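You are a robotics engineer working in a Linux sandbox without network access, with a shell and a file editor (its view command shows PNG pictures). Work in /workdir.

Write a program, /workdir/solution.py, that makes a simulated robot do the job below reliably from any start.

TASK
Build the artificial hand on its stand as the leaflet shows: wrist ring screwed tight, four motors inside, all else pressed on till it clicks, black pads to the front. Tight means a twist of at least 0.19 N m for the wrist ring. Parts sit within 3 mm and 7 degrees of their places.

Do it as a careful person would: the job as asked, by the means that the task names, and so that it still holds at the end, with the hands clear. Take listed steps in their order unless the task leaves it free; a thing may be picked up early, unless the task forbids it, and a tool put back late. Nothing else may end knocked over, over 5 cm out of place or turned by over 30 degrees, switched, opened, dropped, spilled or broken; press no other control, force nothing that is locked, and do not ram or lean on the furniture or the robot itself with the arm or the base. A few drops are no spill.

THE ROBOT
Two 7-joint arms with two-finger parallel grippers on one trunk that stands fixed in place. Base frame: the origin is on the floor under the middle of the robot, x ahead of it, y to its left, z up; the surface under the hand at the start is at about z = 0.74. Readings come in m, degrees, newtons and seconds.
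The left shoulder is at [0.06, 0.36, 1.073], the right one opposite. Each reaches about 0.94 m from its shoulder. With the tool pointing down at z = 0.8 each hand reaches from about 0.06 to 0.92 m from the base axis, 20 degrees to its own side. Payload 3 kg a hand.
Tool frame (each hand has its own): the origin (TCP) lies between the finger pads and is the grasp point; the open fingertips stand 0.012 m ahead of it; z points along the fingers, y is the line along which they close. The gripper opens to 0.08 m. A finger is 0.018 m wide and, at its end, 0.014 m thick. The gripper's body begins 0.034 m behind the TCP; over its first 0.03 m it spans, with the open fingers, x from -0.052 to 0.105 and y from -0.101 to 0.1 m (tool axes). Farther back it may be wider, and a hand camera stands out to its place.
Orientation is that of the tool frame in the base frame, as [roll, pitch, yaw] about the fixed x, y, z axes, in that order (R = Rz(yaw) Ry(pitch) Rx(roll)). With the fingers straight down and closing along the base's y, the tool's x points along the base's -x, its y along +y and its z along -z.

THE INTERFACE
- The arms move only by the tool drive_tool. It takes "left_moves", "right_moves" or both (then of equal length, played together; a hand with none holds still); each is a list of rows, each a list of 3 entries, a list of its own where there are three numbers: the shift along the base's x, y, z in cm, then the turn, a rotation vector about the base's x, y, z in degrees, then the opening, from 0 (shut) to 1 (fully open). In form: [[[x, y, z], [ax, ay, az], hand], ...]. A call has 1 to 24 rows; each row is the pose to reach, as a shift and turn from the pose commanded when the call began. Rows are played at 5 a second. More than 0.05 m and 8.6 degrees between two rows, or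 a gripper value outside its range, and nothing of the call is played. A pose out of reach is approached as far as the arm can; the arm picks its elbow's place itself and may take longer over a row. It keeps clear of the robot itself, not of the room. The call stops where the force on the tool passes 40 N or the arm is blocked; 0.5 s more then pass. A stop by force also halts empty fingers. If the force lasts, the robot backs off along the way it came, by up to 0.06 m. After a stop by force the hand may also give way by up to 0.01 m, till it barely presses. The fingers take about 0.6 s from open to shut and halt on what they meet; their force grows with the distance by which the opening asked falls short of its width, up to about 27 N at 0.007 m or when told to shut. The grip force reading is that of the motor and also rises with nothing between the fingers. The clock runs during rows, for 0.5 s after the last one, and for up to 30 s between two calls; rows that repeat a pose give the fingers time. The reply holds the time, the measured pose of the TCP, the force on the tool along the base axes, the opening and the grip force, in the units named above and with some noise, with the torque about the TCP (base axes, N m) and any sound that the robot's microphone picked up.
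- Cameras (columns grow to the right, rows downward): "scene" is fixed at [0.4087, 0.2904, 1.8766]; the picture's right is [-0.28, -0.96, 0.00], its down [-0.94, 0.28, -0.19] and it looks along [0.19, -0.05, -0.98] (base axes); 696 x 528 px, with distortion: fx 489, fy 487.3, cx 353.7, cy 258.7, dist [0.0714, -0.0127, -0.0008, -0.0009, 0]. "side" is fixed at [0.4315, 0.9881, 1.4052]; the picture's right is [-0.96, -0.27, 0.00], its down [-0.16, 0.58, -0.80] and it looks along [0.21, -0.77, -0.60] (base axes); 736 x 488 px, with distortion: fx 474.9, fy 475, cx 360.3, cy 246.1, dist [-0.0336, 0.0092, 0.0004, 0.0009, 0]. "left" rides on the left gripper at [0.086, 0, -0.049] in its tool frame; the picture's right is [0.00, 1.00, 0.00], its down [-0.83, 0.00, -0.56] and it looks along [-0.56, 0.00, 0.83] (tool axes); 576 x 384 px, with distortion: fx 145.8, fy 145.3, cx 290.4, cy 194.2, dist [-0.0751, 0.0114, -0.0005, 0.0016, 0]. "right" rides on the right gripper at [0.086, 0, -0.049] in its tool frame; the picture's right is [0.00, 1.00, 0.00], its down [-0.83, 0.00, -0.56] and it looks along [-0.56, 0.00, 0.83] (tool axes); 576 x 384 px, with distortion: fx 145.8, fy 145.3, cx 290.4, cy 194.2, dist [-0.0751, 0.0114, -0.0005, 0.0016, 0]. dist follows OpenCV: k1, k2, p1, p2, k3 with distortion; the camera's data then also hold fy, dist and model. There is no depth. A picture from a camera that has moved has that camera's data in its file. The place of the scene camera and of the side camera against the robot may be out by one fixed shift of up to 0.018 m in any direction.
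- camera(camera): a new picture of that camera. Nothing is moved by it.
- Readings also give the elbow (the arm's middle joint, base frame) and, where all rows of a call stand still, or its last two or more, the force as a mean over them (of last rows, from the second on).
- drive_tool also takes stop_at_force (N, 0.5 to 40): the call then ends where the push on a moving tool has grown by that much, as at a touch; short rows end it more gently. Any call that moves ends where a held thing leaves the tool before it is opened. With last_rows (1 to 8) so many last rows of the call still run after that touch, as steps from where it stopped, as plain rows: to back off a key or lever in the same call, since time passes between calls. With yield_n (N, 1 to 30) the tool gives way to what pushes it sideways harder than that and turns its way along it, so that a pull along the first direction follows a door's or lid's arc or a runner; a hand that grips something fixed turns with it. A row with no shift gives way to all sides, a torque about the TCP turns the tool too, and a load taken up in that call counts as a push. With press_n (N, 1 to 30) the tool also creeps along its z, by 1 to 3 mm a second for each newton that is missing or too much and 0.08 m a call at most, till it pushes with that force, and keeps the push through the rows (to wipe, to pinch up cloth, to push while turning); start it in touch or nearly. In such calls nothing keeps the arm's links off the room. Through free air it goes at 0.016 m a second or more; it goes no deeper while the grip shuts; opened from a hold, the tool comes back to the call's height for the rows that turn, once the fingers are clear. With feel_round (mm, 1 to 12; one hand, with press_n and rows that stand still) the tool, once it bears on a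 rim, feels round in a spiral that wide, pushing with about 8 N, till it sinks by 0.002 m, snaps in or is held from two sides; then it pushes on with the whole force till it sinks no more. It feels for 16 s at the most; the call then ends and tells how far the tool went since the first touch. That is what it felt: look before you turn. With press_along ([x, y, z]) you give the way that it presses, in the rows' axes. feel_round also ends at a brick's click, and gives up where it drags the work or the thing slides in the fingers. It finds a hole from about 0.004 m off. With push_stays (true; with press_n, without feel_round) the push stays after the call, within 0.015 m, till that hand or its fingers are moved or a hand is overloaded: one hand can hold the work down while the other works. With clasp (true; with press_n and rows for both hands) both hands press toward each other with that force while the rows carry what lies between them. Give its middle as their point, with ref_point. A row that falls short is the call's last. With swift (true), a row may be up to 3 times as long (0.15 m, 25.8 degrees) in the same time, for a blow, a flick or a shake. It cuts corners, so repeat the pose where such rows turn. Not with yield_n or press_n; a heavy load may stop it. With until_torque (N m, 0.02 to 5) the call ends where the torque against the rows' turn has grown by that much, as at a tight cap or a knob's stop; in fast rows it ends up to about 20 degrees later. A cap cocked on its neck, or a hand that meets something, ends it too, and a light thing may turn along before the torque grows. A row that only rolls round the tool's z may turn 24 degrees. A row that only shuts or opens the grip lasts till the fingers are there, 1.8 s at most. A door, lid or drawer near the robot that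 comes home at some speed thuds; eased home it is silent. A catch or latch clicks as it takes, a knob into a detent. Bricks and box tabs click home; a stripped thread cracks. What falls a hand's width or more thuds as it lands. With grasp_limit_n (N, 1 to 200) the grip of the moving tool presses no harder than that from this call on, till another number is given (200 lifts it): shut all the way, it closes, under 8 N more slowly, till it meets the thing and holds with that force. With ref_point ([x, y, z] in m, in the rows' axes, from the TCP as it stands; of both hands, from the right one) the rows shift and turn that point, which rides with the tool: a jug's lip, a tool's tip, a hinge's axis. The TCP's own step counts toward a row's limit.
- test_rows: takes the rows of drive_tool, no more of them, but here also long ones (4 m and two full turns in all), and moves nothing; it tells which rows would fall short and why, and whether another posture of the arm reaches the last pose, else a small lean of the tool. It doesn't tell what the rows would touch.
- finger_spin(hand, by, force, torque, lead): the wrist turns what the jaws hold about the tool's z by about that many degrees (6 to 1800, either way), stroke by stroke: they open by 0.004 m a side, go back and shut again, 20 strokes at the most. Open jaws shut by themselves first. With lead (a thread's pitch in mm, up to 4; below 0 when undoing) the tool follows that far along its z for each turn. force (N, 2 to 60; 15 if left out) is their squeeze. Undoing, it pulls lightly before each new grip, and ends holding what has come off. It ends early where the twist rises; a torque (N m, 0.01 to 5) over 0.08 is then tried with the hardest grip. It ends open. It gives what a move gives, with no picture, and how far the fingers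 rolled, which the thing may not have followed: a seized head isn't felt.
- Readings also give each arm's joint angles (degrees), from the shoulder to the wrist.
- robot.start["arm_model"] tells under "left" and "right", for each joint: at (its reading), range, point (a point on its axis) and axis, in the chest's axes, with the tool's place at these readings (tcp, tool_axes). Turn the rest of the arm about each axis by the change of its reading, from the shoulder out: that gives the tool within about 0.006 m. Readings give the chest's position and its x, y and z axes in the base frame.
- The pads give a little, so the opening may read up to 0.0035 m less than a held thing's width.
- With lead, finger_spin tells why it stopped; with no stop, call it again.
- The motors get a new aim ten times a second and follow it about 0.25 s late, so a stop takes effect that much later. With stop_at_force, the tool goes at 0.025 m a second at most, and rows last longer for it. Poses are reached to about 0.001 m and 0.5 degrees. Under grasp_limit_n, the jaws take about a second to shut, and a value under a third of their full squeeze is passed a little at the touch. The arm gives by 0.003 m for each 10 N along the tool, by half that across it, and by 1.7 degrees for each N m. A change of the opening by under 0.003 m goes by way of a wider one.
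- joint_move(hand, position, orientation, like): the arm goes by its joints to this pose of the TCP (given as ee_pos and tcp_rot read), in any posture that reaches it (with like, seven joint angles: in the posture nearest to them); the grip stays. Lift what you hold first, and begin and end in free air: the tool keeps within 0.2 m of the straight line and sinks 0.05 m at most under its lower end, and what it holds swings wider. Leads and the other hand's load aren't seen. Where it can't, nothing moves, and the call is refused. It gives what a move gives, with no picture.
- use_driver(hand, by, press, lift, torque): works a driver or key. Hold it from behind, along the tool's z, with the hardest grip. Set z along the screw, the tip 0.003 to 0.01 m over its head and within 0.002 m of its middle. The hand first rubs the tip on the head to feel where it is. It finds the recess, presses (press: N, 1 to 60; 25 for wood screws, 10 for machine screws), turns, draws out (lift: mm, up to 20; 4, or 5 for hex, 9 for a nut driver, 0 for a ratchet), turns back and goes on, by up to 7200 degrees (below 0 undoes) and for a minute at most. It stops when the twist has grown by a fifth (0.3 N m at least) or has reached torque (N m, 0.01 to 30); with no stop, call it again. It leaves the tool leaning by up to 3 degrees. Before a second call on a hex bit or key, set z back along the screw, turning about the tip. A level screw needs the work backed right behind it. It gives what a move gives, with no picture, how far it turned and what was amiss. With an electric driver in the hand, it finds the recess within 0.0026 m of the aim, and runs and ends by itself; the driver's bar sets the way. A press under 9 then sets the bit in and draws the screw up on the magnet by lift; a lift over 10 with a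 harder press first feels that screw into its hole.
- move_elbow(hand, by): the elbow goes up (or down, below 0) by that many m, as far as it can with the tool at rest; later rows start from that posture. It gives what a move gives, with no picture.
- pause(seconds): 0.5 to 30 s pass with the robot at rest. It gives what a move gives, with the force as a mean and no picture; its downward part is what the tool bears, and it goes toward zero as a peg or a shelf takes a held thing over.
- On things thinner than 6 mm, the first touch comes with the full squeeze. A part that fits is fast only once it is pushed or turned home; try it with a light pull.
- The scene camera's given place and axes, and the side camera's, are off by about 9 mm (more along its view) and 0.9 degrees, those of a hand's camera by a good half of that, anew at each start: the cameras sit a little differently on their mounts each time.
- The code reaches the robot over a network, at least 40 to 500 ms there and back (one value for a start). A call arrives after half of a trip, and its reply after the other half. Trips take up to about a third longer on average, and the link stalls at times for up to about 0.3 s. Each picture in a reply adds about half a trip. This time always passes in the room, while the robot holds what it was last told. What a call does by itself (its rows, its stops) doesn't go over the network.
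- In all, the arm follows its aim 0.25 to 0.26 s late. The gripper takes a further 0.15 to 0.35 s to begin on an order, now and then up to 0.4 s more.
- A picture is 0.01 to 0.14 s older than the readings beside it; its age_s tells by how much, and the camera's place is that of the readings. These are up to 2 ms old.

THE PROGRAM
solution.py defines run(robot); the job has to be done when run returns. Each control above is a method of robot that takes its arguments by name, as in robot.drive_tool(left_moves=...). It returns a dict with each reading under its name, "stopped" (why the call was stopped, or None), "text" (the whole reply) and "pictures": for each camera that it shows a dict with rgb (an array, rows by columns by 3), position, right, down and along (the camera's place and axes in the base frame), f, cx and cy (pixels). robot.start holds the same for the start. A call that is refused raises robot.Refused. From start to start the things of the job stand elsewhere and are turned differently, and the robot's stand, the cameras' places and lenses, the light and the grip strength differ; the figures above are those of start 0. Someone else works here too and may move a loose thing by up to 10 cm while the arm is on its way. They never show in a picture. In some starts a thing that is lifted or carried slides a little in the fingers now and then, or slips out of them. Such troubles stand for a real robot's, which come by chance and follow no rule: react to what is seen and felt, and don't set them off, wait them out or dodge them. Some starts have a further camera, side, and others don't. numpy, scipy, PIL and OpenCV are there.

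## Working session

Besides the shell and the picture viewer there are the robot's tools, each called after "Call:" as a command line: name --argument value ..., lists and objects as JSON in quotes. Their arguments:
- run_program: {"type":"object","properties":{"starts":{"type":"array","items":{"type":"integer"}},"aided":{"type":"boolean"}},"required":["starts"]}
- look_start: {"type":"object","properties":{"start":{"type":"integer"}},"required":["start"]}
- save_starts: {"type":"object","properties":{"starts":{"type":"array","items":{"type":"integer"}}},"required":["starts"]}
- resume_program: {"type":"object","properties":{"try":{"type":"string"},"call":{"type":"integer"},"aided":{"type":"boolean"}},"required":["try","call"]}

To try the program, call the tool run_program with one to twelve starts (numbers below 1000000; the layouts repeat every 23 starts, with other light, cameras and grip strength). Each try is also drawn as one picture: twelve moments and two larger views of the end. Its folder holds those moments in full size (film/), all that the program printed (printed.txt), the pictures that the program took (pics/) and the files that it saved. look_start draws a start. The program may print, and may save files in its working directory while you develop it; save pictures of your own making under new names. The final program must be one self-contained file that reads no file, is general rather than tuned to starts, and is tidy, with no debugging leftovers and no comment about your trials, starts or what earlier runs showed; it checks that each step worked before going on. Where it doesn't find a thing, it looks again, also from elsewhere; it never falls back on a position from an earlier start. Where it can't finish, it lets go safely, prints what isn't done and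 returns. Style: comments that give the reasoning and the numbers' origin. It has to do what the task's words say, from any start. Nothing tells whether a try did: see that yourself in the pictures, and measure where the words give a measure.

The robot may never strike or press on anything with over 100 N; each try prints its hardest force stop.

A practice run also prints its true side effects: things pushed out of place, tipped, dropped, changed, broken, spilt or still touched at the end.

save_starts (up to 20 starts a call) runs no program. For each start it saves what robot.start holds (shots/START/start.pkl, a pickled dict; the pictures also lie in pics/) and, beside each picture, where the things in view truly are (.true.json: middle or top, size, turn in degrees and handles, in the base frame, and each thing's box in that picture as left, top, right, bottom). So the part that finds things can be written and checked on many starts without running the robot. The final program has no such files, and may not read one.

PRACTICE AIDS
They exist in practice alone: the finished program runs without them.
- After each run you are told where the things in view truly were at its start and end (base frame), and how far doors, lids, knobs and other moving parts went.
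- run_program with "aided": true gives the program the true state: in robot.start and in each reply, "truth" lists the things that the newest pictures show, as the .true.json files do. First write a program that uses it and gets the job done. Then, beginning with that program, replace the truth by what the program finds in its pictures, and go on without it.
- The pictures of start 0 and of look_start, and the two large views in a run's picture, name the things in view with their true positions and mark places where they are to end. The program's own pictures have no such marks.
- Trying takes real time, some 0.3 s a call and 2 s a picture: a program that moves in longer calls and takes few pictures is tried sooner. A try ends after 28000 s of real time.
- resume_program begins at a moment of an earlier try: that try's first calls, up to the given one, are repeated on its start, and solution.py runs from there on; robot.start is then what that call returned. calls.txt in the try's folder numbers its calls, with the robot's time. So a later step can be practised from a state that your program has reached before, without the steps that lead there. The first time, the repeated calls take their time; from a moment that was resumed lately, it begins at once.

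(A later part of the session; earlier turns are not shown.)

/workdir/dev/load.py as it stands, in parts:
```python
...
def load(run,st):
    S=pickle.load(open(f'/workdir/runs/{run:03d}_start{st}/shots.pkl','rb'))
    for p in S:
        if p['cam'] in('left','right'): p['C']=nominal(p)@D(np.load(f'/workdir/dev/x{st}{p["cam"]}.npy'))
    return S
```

View /workdir/v/a.png

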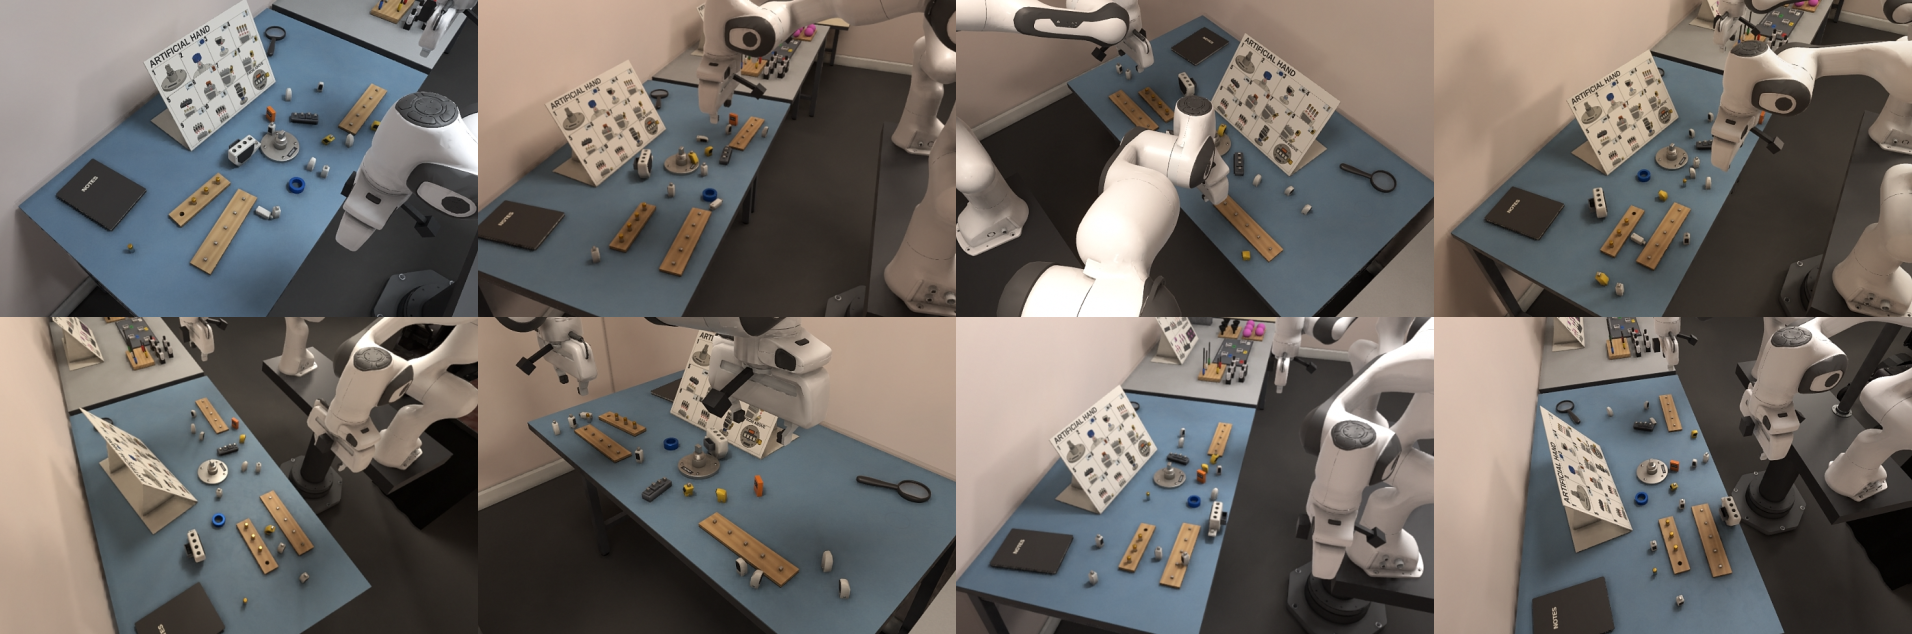

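```bash
cd /workdir; ls runs dev; python3 - <<'EOF'
import pickle,numpy as np
st=pickle.load(open('/workdir/shots/0/start.pkl','rb')); print(st['arm_model']['right']); print([k for k in st if k not in ('pictures','arm_model')])
p=st['pictures']['left']; print({k:v for k,v in p.items() if k!='rgb'})
for s in (1,5,9):
    st=pickle.load(open(f'/workdir/shots/{s}/start.pkl','rb')); p=st['pictures']['left']; print({k:v for k,v in p.items() if k in('f','fy','cx','cy','dist')},p['rgb'].shape)
EOF
```

```text
dev:
__pycache__
cal.py
ex.py
fitall.py
geo.py
lib.py
load.py
models.py
sheet.py
t.py
x0left.npy
x0right.npy
x3left.npy
x3right.npy

runs:
003_start0
004_start0
005_start0
005_start3
006_start0
006_start3
007_start0
008_start0
009_start0
010_start0
011_start0
012_start23
013_start23
014_start23
015_start23
016_start0
{'at': [10.28, -5.26, 5.3, 128.97, 0.58, 56.28, 15.23], 'range': [[-164.0, 164.0], [-99.0, 99.0], [-164.0, 164.0], [6.0, 174.0], [-164.0, 164.0], [-33.0, 179.0], [-209.0, 119.0]], 'point': [[0.06, -0.36, 0.0], [0.06, -0.36, 0.0], [0.0315, -0.3652, 0.3147], [0.1106, -0.3431, 0.3222], [0.4628, -0.2464, 0.1776], [0.4628, -0.2464, 0.1776], [0.5476, -0.2232, 0.0706]], 'axis': [[0.0, 0.0, 1.0], [-0.1784, 0.984, 0.0], [-0.0902, -0.0164, 0.9958], [-0.2681, 0.9634, -0.0085], [0.8025, 0.2184, -0.5553], [-0.2626, 0.9649, 0.0], [-0.0001, 0.0, -1.0]], 'slides': [False, False, False, False, False, False, False], 'tcp': [0.5476, -0.2232, -0.0294], 'tool_axes': [[-1.0, 0.0, 0.0001], [0.0, 1.0, 0.0], [-0.0001, 0.0, -1.0]]}
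['stopped', 'text', 'time', 'left_ee_pos', 'left_tcp_rot', 'left_ft_force', 'left_torque', 'left_width', 'left_gripper_force', 'left_joint angles', 'left_elbow', 'right_ee_pos', 'right_tcp_rot', 'right_ft_force', 'right_torque', 'right_width', 'right_gripper_force', 'right_joint angles', 'right_elbow', 'chest position', 'chest axes']
{'position': array([0.3826, 0.237 , 1.1033]), 'right': array([-6.e-04,  1.e+00,  6.e-04]), 'down': array([8.270e-01, 1.000e-04, 5.623e-01]), 'along': array([ 5.623e-01,  8.000e-04, -8.270e-01]), 'f': 145.8, 'cx': 290.4, 'cy': 194.2, 'fy': 145.3, 'dist': array([-0.0751,  0.0114, -0.0005,  0.0016,  0.    ]), 'model': 'radial', 'age_s': 0.027}
{'f': 145.8, 'cx': 290.4, 'cy': 194.2, 'fy': 145.3, 'dist': array([-0.0751,  0.0114, -0.0005,  0.0016,  0.    ])} (384, 576, 3)
{'f': 145.8, 'cx': 290.4, 'cy': 194.2, 'fy': 145.3, 'dist': array([-0.0751,  0.0114, -0.0005,  0.0016,  0.    ])} (384, 576, 3)
{'f': 145.8, 'cx': 290.4, 'cy': 194.2, 'fy': 145.3, 'dist': array([-0.0751,  0.0114, -0.0005,  0.0016,  0.    ])} (384, 576, 3)
```

```bash
cd /workdir; ls; ls dev runs; wc -l dev/*.py; cat dev/lib.py
```

```text
dev
pics
runs
shots
solution.py
start0
v
dev:
__pycache__
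cal.py
ex.py
fitall.py
geo.py
lib.py
load.py
models.py
sheet.py
t.py
x0left.npy
x0right.npy
x3left.npy
x3right.npy

runs:
003_start0
004_start0
005_start0
005_start3
006_start0
006_start3
007_start0
008_start0
009_start0
010_start0
011_start0
012_start23
013_start23
014_start23
015_start23
016_start0
   54 dev/cal.py
   75 dev/ex.py
   20 dev/fitall.py
  132 dev/geo.py
   84 dev/lib.py
    8 dev/load.py
   29 dev/models.py
   27 dev/sheet.py
   22 dev/t.py
  451 total
import numpy as np, pickle, cv2
from scipy.spatial.transform import Rotation as Rot
def rotv(v): return Rot.from_rotvec(v).as_matrix()
def logr(R): return Rot.from_matrix(R).as_rotvec()
def Rz(d): return rotv([0,0,np.radians(d)])
def Ry(d): return rotv([0,np.radians(d),0])
def Rx(d): return rotv([np.radians(d),0,0])
def T(R=None,p=None):
    M=np.eye(4)
    if R is not None: M[:3,:3]=R
    if p is not None: M[:3,3]=p
    return M
DOWN=np.diag([-1.,1,-1])
CAM=T(np.array([[0,1,0],[-0.827,0,-0.5622],[-0.5622,0,0.827]]).T,[0.086,0,-0.049])
class Kin:
    def __init__(s,m,chest):
        s.q0=np.radians(m['at']); s.lim=np.radians(m['range']); s.P=np.array(m['point'])+chest
        s.A=np.array(m['axis']); s.A/=np.linalg.norm(s.A,axis=1)[:,None]
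        u,_,vt=np.linalg.svd(np.array(m['tool_axes']).T)
        s.T0=T(u@vt,np.array(m['tcp'])+chest)
    def fk(s,q):
        M=np.eye(4); P=[];A=[]
        for i in range(7):
            P.append(M[:3,:3]@s.P[i]+M[:3,3]); A.append(M[:3,:3]@s.A[i])
            R=cv2.Rodrigues(s.A[i]*(q[i]-s.q0[i]))[0]
            M=M@T(R,s.P[i]-R@s.P[i])
        return M@s.T0,np.array(P),np.array(A)
    def ik(s,G,q,n=40):
        q=np.array(q,float)
        for _ in range(n):
            M,P,A=s.fk(q)
            e=np.r_[G[:3,3]-M[:3,3],0.3*cv2.Rodrigues(G[:3,:3]@M[:3,:3].T)[0].ravel()]
            if np.linalg.norm(e)<2e-4: break
            J=np.vstack([np.cross(A,M[:3,3]-P).T,0.3*A.T])
            dq=J.T@np.linalg.solve(J@J.T+1e-4*np.eye(6),e)
            dq*=min(1,0.3/np.abs(dq).max())
            q=np.clip(q+dq,s.lim[:,0]+0.06,s.lim[:,1]-0.06)
        return q,np.linalg.norm(e)
class Bot:
    def __init__(s,robot):
        s.r=robot; s.last=robot.start; s.n=0; s.grip={'left':1,'right':1}
        if 'arm_model' in robot.start:
            s.kin={h:Kin(robot.start['arm_model'][h],np.array(robot.start['chest position'])) for h in s.grip}
        s.shots=[]; s.cmd={h:s.pose(h) for h in s.grip}
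    def pose(s,h): return T(Rot.from_euler('xyz',s.last[h+'_tcp_rot'],degrees=True).as_matrix(),s.last[h+'_ee_pos'])
    def q(s,h): return np.radians(s.last[h+'_joint angles'])
    def call(s,name,**k):
        r=getattr(s.r,name)(**k)
        if 'left_ee_pos' in r: s.last=r
        return r
    def path(s,h,Gs,step=0.04,turn=8):
        A=s.cmd[h]; out=[]
        for G in Gs:
            w=logr(G[:3,:3]@A[:3,:3].T); d=G[:3,3]-A[:3,3]
            n=max(1,int(np.ceil(max(np.linalg.norm(d)/step,np.degrees(np.linalg.norm(w))/turn))))
            out+=[T(rotv(w*i/n)@A[:3,:3],A[:3,3]+d*i/n) for i in range(1,n+1)]
            A=G
        return out
    def feasible(s,h,Gs):
        q=s.q(h)
        for G in s.path(h,Gs):
            q,e=s.kin[h].ik(G,q)
            if e>1e-3: return False
        return True
    def move(s,h,*Gs,grip=None,step=0.04,turn=8,hold=0,**k):
        if grip is not None: s.grip[h]=grip
        P=s.path(h,Gs,step,turn); P+=[P[-1]]*hold
        A=s.cmd[h]
        while P:
            c,P=P[:24],P[24:]
            rows=[[list(100*(G[:3,3]-A[:3,3])),list(np.degrees(logr(G[:3,:3]@A[:3,:3].T))),s.grip[h]] for G in c]
            r=s.call('drive_tool',**{h+'_moves':rows},**k)
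            if r['stopped'] or any('out of reach' in x for x in r): s.cmd[h]=s.pose(h); break
            A=s.cmd[h]=c[-1]
        return r
    def shot(s,cam,tag=''):
        r=s.call('camera',camera=cam); p=dict(r['pictures'][cam]); p['cam']=cam; p['tag']=tag
        p['truth']=r.get('truth')
        for h in s.grip: p['T'+h]=s.pose(h); p['C'+h]=s.cmd[h]; p[h+'_width']=s.last[h+'_width']
        s.shots.append(p); return p
    def save(s,name='shots.pkl'): pickle.dump(s.shots,open(name,'wb'))
    def show(s,h,tag=''):
        L=s.last; print(tag,'t',L['time'],L[h+'_ee_pos'],'err',np.round(1e3*(s.pose(h)-s.cmd[h])[:3,3],1),L[h+'_tcp_rot'],'F',L[h+'_ft_force'],L.get(h+'_mean force',''),'T',L[h+'_torque'],'w',L[h+'_width'],L[h+'_gripper_force'],'stop',L['stopped'],
            {k:v for k,v in L.items() if not k.startswith(('left_','right_','chest','left joints','right joints')) and k not in('text','time','stopped','truth','pictures','arm_model')})
```

```bash
cd /workdir; cat dev/ex.py dev/cal.py dev/sheet.py dev/load.py
```

```text
import sys; sys.path.insert(0,'/workdir/dev')
from lib import *
class Ex(Bot):
    "rows are taken from the measured pose"
    def __init__(s,robot):
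        super().__init__(robot)
        if not hasattr(s,'kin'):
            st=pickle.load(open('/workdir/shots/0/start.pkl','rb'))
            s.kin={h:Kin(st['arm_model'][h],np.array(st['chest position'])) for h in s.grip}
        for h in s.grip:
            s.grip[h]=0 if s.last[h+'_gripper_force']>5 else s.last[h+'_width']/0.08
            s.grip[h]=min(1,s.grip[h])
    def go(s,h,*G,**k):
        s.cmd[h]=s.pose(h); r=s.move(h,*G,**k); s.goal=G[-1]; return r
    def fine(s,h,G,n=2,say=False):
        for i in range(n):
            s.go(h,G,hold=1)
            if say: print('   fine',np.round(1e3*(s.pose(h)-G)[:3,3],2),np.round(np.degrees(logr(s.pose(h)[:3,:3]@G[:3,:3].T)),2))
    def still(s,h,n=2,grip=None,**k):
        if grip is not None: s.grip[h]=grip
        return s.call('drive_tool',**{h+'_moves':[[[0,0,0],[0,0,0],s.grip[h]]]*n},**k)
    def rel(s,h,d,**k):
        G=s.pose(h); G[:3,3]+=d; return s.go(h,G,**k)
    def up(s,h,z): 
        G=s.pose(h); G[2,3]=z; return s.go(h,G)
    def say(s,h,tag=''):
        L=s.last; print(tag,'t',L['time'],L[h+'_ee_pos'],L[h+'_tcp_rot'],'F',L.get(h+'_mean force',L[h+'_ft_force']),'w',L[h+'_width'],(L['stopped'] or '')[29:60],
            {k:v for k,v in L.items() if not k.startswith(('left_','right_','chest','left joints','right joints','stopped in')) and k not in('text','time','stopped','truth','pictures','arm_model','stops so far')} or '')
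    def az(s,h):
        G=s.pose(h); a=np.degrees(np.arctan2(-G[1,0],-G[0,0]))
        if h=='left' and a>110: a-=360
        if h=='right' and a<-110: a+=360
        return a
    def via(s,h,p,z,az,tilt=0):
        G=s.pose(h); s.go(h,P((G[:2,3]+p[:2])/2,z,(s.az(h)+az)/2,tilt/2),P(p,z,az,tilt))
    def thing(s,cam,name,near):
        tr=s.shot(cam)['truth']
        t=min((t for t in tr if t['name']==name),key=lambda t:np.hypot(t['centre'][0]-near[0],t['centre'][1]-near[1])); return np.array(t['centre']),t['yaw']
def P(p,z,az,tilt=0): return T(Rz(az)@Ry(-tilt)@DOWN,[p[0],p[1],z])
def pick(b,h,p,z,az,tilt=0,zt=0.88,w=0.6):
    b.grip[h]=w; b.via(h,p,max(zt,b.pose(h)[2,3]),az,tilt); b.go(h,P(p,z+0.04,az,tilt),hold=1); b.go(h,P(p,z,az,tilt),step=0.02,hold=1)
    b.still(h,1,grip=0); b.say(h,'shut')
def insert(b,h,Q,z,az,tilt=0,fs=(4,8,12,16,22,30),depth=0.03,feel=4,pull=True):
    b.go(h,P(Q,z,az,tilt),hold=1); b.go(h,P(Q,z,az,tilt),hold=1); b.shot(h,'over')
    b.go(h,P(Q,z-depth,az,tilt),step=0.004,stop_at_force=3); b.say(h,'touch')
    if feel: b.still(h,3,press_n=fs[0],feel_round=feel,press_along=[0,0,-1]); b.say(h,'feel')
    for f in fs:
        b.still(h,4,press_n=f,press_along=[0,0,-1]); b.say(h,'press %d'%f)
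    b.shot(h,'pressed')
    b.still(h,4,press_n=1,press_along=[0,0,-1]); b.say(h,'ease')
    if pull:
        b.rel(h,[0,0,0.004],step=0.001,hold=2); b.say(h,'pull')
        b.rel(h,[0,0,-0.003],step=0.001,hold=2); b.say(h,'back')
def truth(b,h,name): print([(t['centre'],t['yaw'],t.get('tilt'),t.get('foot_top_z')) for t in b.shot(h,'after')['truth'] if t['name']==name])
def at(x,y,yaw,z=0.74): return T(Rz(yaw),[x,y,z])
def mm(*p): return T(None,np.array(p)*1e-3)
def lift(G,d): G=G.copy(); G[2,3]+=d; return G
def atz(G,z): G=G.copy(); G[2,3]=z; return G
def gaz(h,G):
    a=np.degrees(np.arctan2(G[1,1],G[0,1]))-90
    return (a+230)%360-230 if h=='left' else (a+130)%360-130
def travel(b,h,G,z):
    A=b.pose(h); a0,a1=gaz(h,A),gaz(h,G)
    b.go(h,atz(A,z),P((A[:2,3]+G[:2,3])/2,z,(a0+a1)/2),atz(G,z))
def grab(b,h,G,w,z=0.95):
    b.grip[h]=w; travel(b,h,G,z); b.go(h,lift(G,0.035),hold=1); b.shot(h,'pre'); b.go(h,G,step=0.02,hold=1); b.say(h,'at'); b.still(h,1,grip=0); b.say(h,'shut'); b.rel(h,[0,0,0.04]); b.shot(h,'held')
def seat(b,h,G,depth,w,z=0.97,fs=(8,16),pull=True):
    travel(b,h,G,z); b.go(h,lift(G,depth+0.008),hold=1); b.go(h,lift(G,depth+0.004),hold=1); b.shot(h,'over'); print('goal',np.round(G[:3,3],4))
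    b.go(h,lift(G,-0.003),step=0.004,stop_at_force=3); b.say(h,'touch')
    b.still(h,3,press_n=4,feel_round=4,press_along=[0,0,-1]); b.say(h,'feel')
    for f in fs:
        b.still(h,4,press_n=f,press_along=[0,0,-1]); b.say(h,'press %d'%f)
    if pull:
        b.still(h,4,press_n=1,press_along=[0,0,-1]); b.rel(h,[0,0,0.004],step=0.001,hold=2); b.say(h,'pull'); b.rel(h,[0,0,-0.002],step=0.001)
    b.still(h,2,grip=w); b.rel(h,[0,0,0.04]); b.shot(h,'after')
import sys; sys.path.insert(0,'/workdir/dev')
from lib import *
from scipy.optimize import least_squares
def nominal(p):
    R=np.array([p['right'],p['down'],p['along']]).T
    u,_,vt=np.linalg.svd(R); return T(u@vt,p['position'])
def Kmat(p): return np.array([[p['f'],0,p['cx']],[0,p['fy'],p['cy']],[0,0,1.]])
def pix(p,Xc):
    x=Xc[...,0]/Xc[...,2]; y=Xc[...,1]/Xc[...,2]; r2=x*x+y*y
    k1,k2,p1,p2,k3=p['dist']; s=1+r2*(k1+r2*(k2+r2*k3))
    return np.stack([p['f']*(x*s+2*p1*x*y+p2*(r2+2*x*x))+p['cx'],p['fy']*(y*s+p1*(r2+2*y*y)+2*p2*x*y)+p['cy']],-1)
def proj(p,C,X): return pix(p,(X-C[:3,3])@C[:3,:3])
def norm(p,uv):
    return cv2.undistortPointsIter(np.array(uv,float).reshape(-1,1,2),Kmat(p),np.array(p['dist']),None,None,(3,30,1e-6)).reshape(-1,2)
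def rays(p,C,uv):
    n=norm(p,uv); d=np.c_[n,np.ones(len(n))]@C[:3,:3].T; return d/np.linalg.norm(d,axis=1)[:,None]
def D(x): return T(rotv(x[3:6]),x[:3])
def tri2(o1,d1,o2,d2):
    b=(d1*d2).sum(1); w=o1-o2; d=d1@w; e=d2@w; den=np.maximum(1-b*b,1e-9)
    s=(b*e-d)/den; t=(e-b*d)/den
    return s,t,o1+s[:,None]*d1,o2+t[:,None]*d2
def calibrate(S,verbose=True):
    sift=cv2.SIFT_create(contrastThreshold=0.02,enable_precise_upscale=True); F=[]
    for p in S:
        g=cv2.cvtColor(p['rgb'],cv2.COLOR_RGB2GRAY); m=np.zeros_like(g); m[8:225,40:540]=255
        k,d=sift.detectAndCompute(g,m); F.append((np.array([a.pt for a in k]),d,np.array([a.size for a in k])))
    C=[nominal(p) for p in S]; M=[]
    for i in range(len(S)):
        for j in range(i):
            if np.linalg.norm(C[i][:3,3]-C[j][:3,3])<0.02: continue
            m=[a for a,b in cv2.BFMatcher().knnMatch(F[i][1],F[j][1],k=2) if a.distance<0.7*b.distance and F[i][2][a.queryIdx]<8]
            if len(m)<5: continue
            a=np.c_[norm(S[i],F[i][0][[x.queryIdx for x in m]]),np.ones(len(m))]; b=np.c_[norm(S[j],F[j][0][[x.trainIdx for x in m]]),np.ones(len(m))]
            M.append((i,j,a/np.linalg.norm(a,axis=1)[:,None],b/np.linalg.norm(b,axis=1)[:,None]))
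    def res(x):
        Cs=[c@D(x) for c in C]; out=[]
        for i,j,a,b in M:
            d1=a@Cs[i][:3,:3].T; d2=b@Cs[j][:3,:3].T; t=Cs[i][:3,3]-Cs[j][:3,3]
            n1=np.cross(t,d1); n2=np.cross(t,d2)
            out.append(146*(n1*d2).sum(1)/np.sqrt((n1**2).sum(1)+(n2**2).sum(1)))
        return np.concatenate(out)
    x=np.zeros(6)
    for fs in (2,0.5,0.2):
        r=least_squares(res,x,loss='cauchy',f_scale=fs,x_scale=[1e-3]*3+[5e-3]*3); x=r.x
    e=res(x)
    if verbose:
        cov=np.linalg.inv(r.jac.T@r.jac)*0.04
        print(len(e),'med',np.median(np.abs(e)),'t mm',np.round(x[:3]*1e3,2),'r deg',np.round(np.degrees(x[3:]),3),'sd',np.round(np.sqrt(np.diag(cov))*[1e3,1e3,1e3,57,57,57],3))
    return x
if __name__=='__main__':
    S=[p for p in pickle.load(open(sys.argv[1],'rb')) if p['cam']==sys.argv[2]]
    rel=np.array([np.r_[(np.linalg.inv(p['T'+p['cam']])@nominal(p))[:3,3]*1e3,np.degrees(logr((np.linalg.inv(p['T'+p['cam']]@CAM)@nominal(p))[:3,:3]))] for p in S])
    print(rel.mean(0),rel.std(0))
    calibrate(S); calibrate(S[::2]); calibrate(S[1::2]); calibrate(S[:10])
import sys,pickle,cv2,numpy as np
def sheet(ims,cols,name):
    h=max(i.shape[0] for i in ims); w=max(i.shape[1] for i in ims)
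    ims=[np.pad(i,((0,h-i.shape[0]),(0,w-i.shape[1]),(0,0))) for i in ims]
    while len(ims)%cols: ims.append(np.zeros_like(ims[0]))
    cv2.imwrite('/workdir/v/'+name,np.vstack([np.hstack(ims[i:i+cols]) for i in range(0,len(ims),cols)])[:,:,::-1])
def crop(p,box,k,tag=None):
    x0,y0,x1,y1=box
    im=cv2.resize(np.ascontiguousarray(p["rgb"][y0:y1,x0:x1][::-1,::-1]),None,fx=k,fy=k,interpolation=cv2.INTER_CUBIC)
    cv2.putText(im,tag if tag is not None else p.get('tag',''),(5,18),0,0.6,(255,255,0),1); return im
def ortho(p,C,o,ex,ey,xr,yr,res,grid=10,tag=''):
    "plane o+a*ex+b*ey, a right, b up, ranges in mm"
    from cal import proj
    a=np.arange(xr[0],xr[1],res); b=np.arange(yr[1],yr[0],-res)
    X=np.array(o)+a[None,:,None]*1e-3*np.array(ex)+b[:,None,None]*1e-3*np.array(ey)
    Xc=(X-C[:3,3])@C[:3,:3]
    uv=proj(p,C,X).astype(np.float32); uv[(Xc[...,2]<0.3*np.linalg.norm(Xc,axis=-1))]=-9
    im=cv2.remap(p['rgb'],uv[...,0],uv[...,1],cv2.INTER_CUBIC)
    im=np.clip(255*(im/255.)**0.75,0,255).astype(np.uint8)
    if grid:
        for u in np.arange(np.ceil(xr[0]/grid)*grid,xr[1],grid):
            x=int(round((u-xr[0])/res)); cv2.putText(im,'%d'%u,(x-8,im.shape[0]-3),0,0.33,(255,255,0),1)
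            for v in np.arange(np.ceil(yr[0]/grid)*grid,yr[1],grid):
                y=int(round((yr[1]-v)/res)); cv2.circle(im,(x,y),1,(255,0,0),-1)
                cv2.putText(im,'%d'%v,(0,y+3),0,0.33,(255,255,0),1)
    cv2.putText(im,tag,(25,14),0,0.5,(0,255,0),1)
    return im
import sys; sys.path.insert(0,'/workdir/dev')
from sheet import *
from cal import *
def load(run,st):
    S=pickle.load(open(f'/workdir/runs/{run:03d}_start{st}/shots.pkl','rb'))
    for p in S:
        if p['cam'] in('left','right'): p['C']=nominal(p)@D(np.load(f'/workdir/dev/x{st}{p["cam"]}.npy'))
    return S
```

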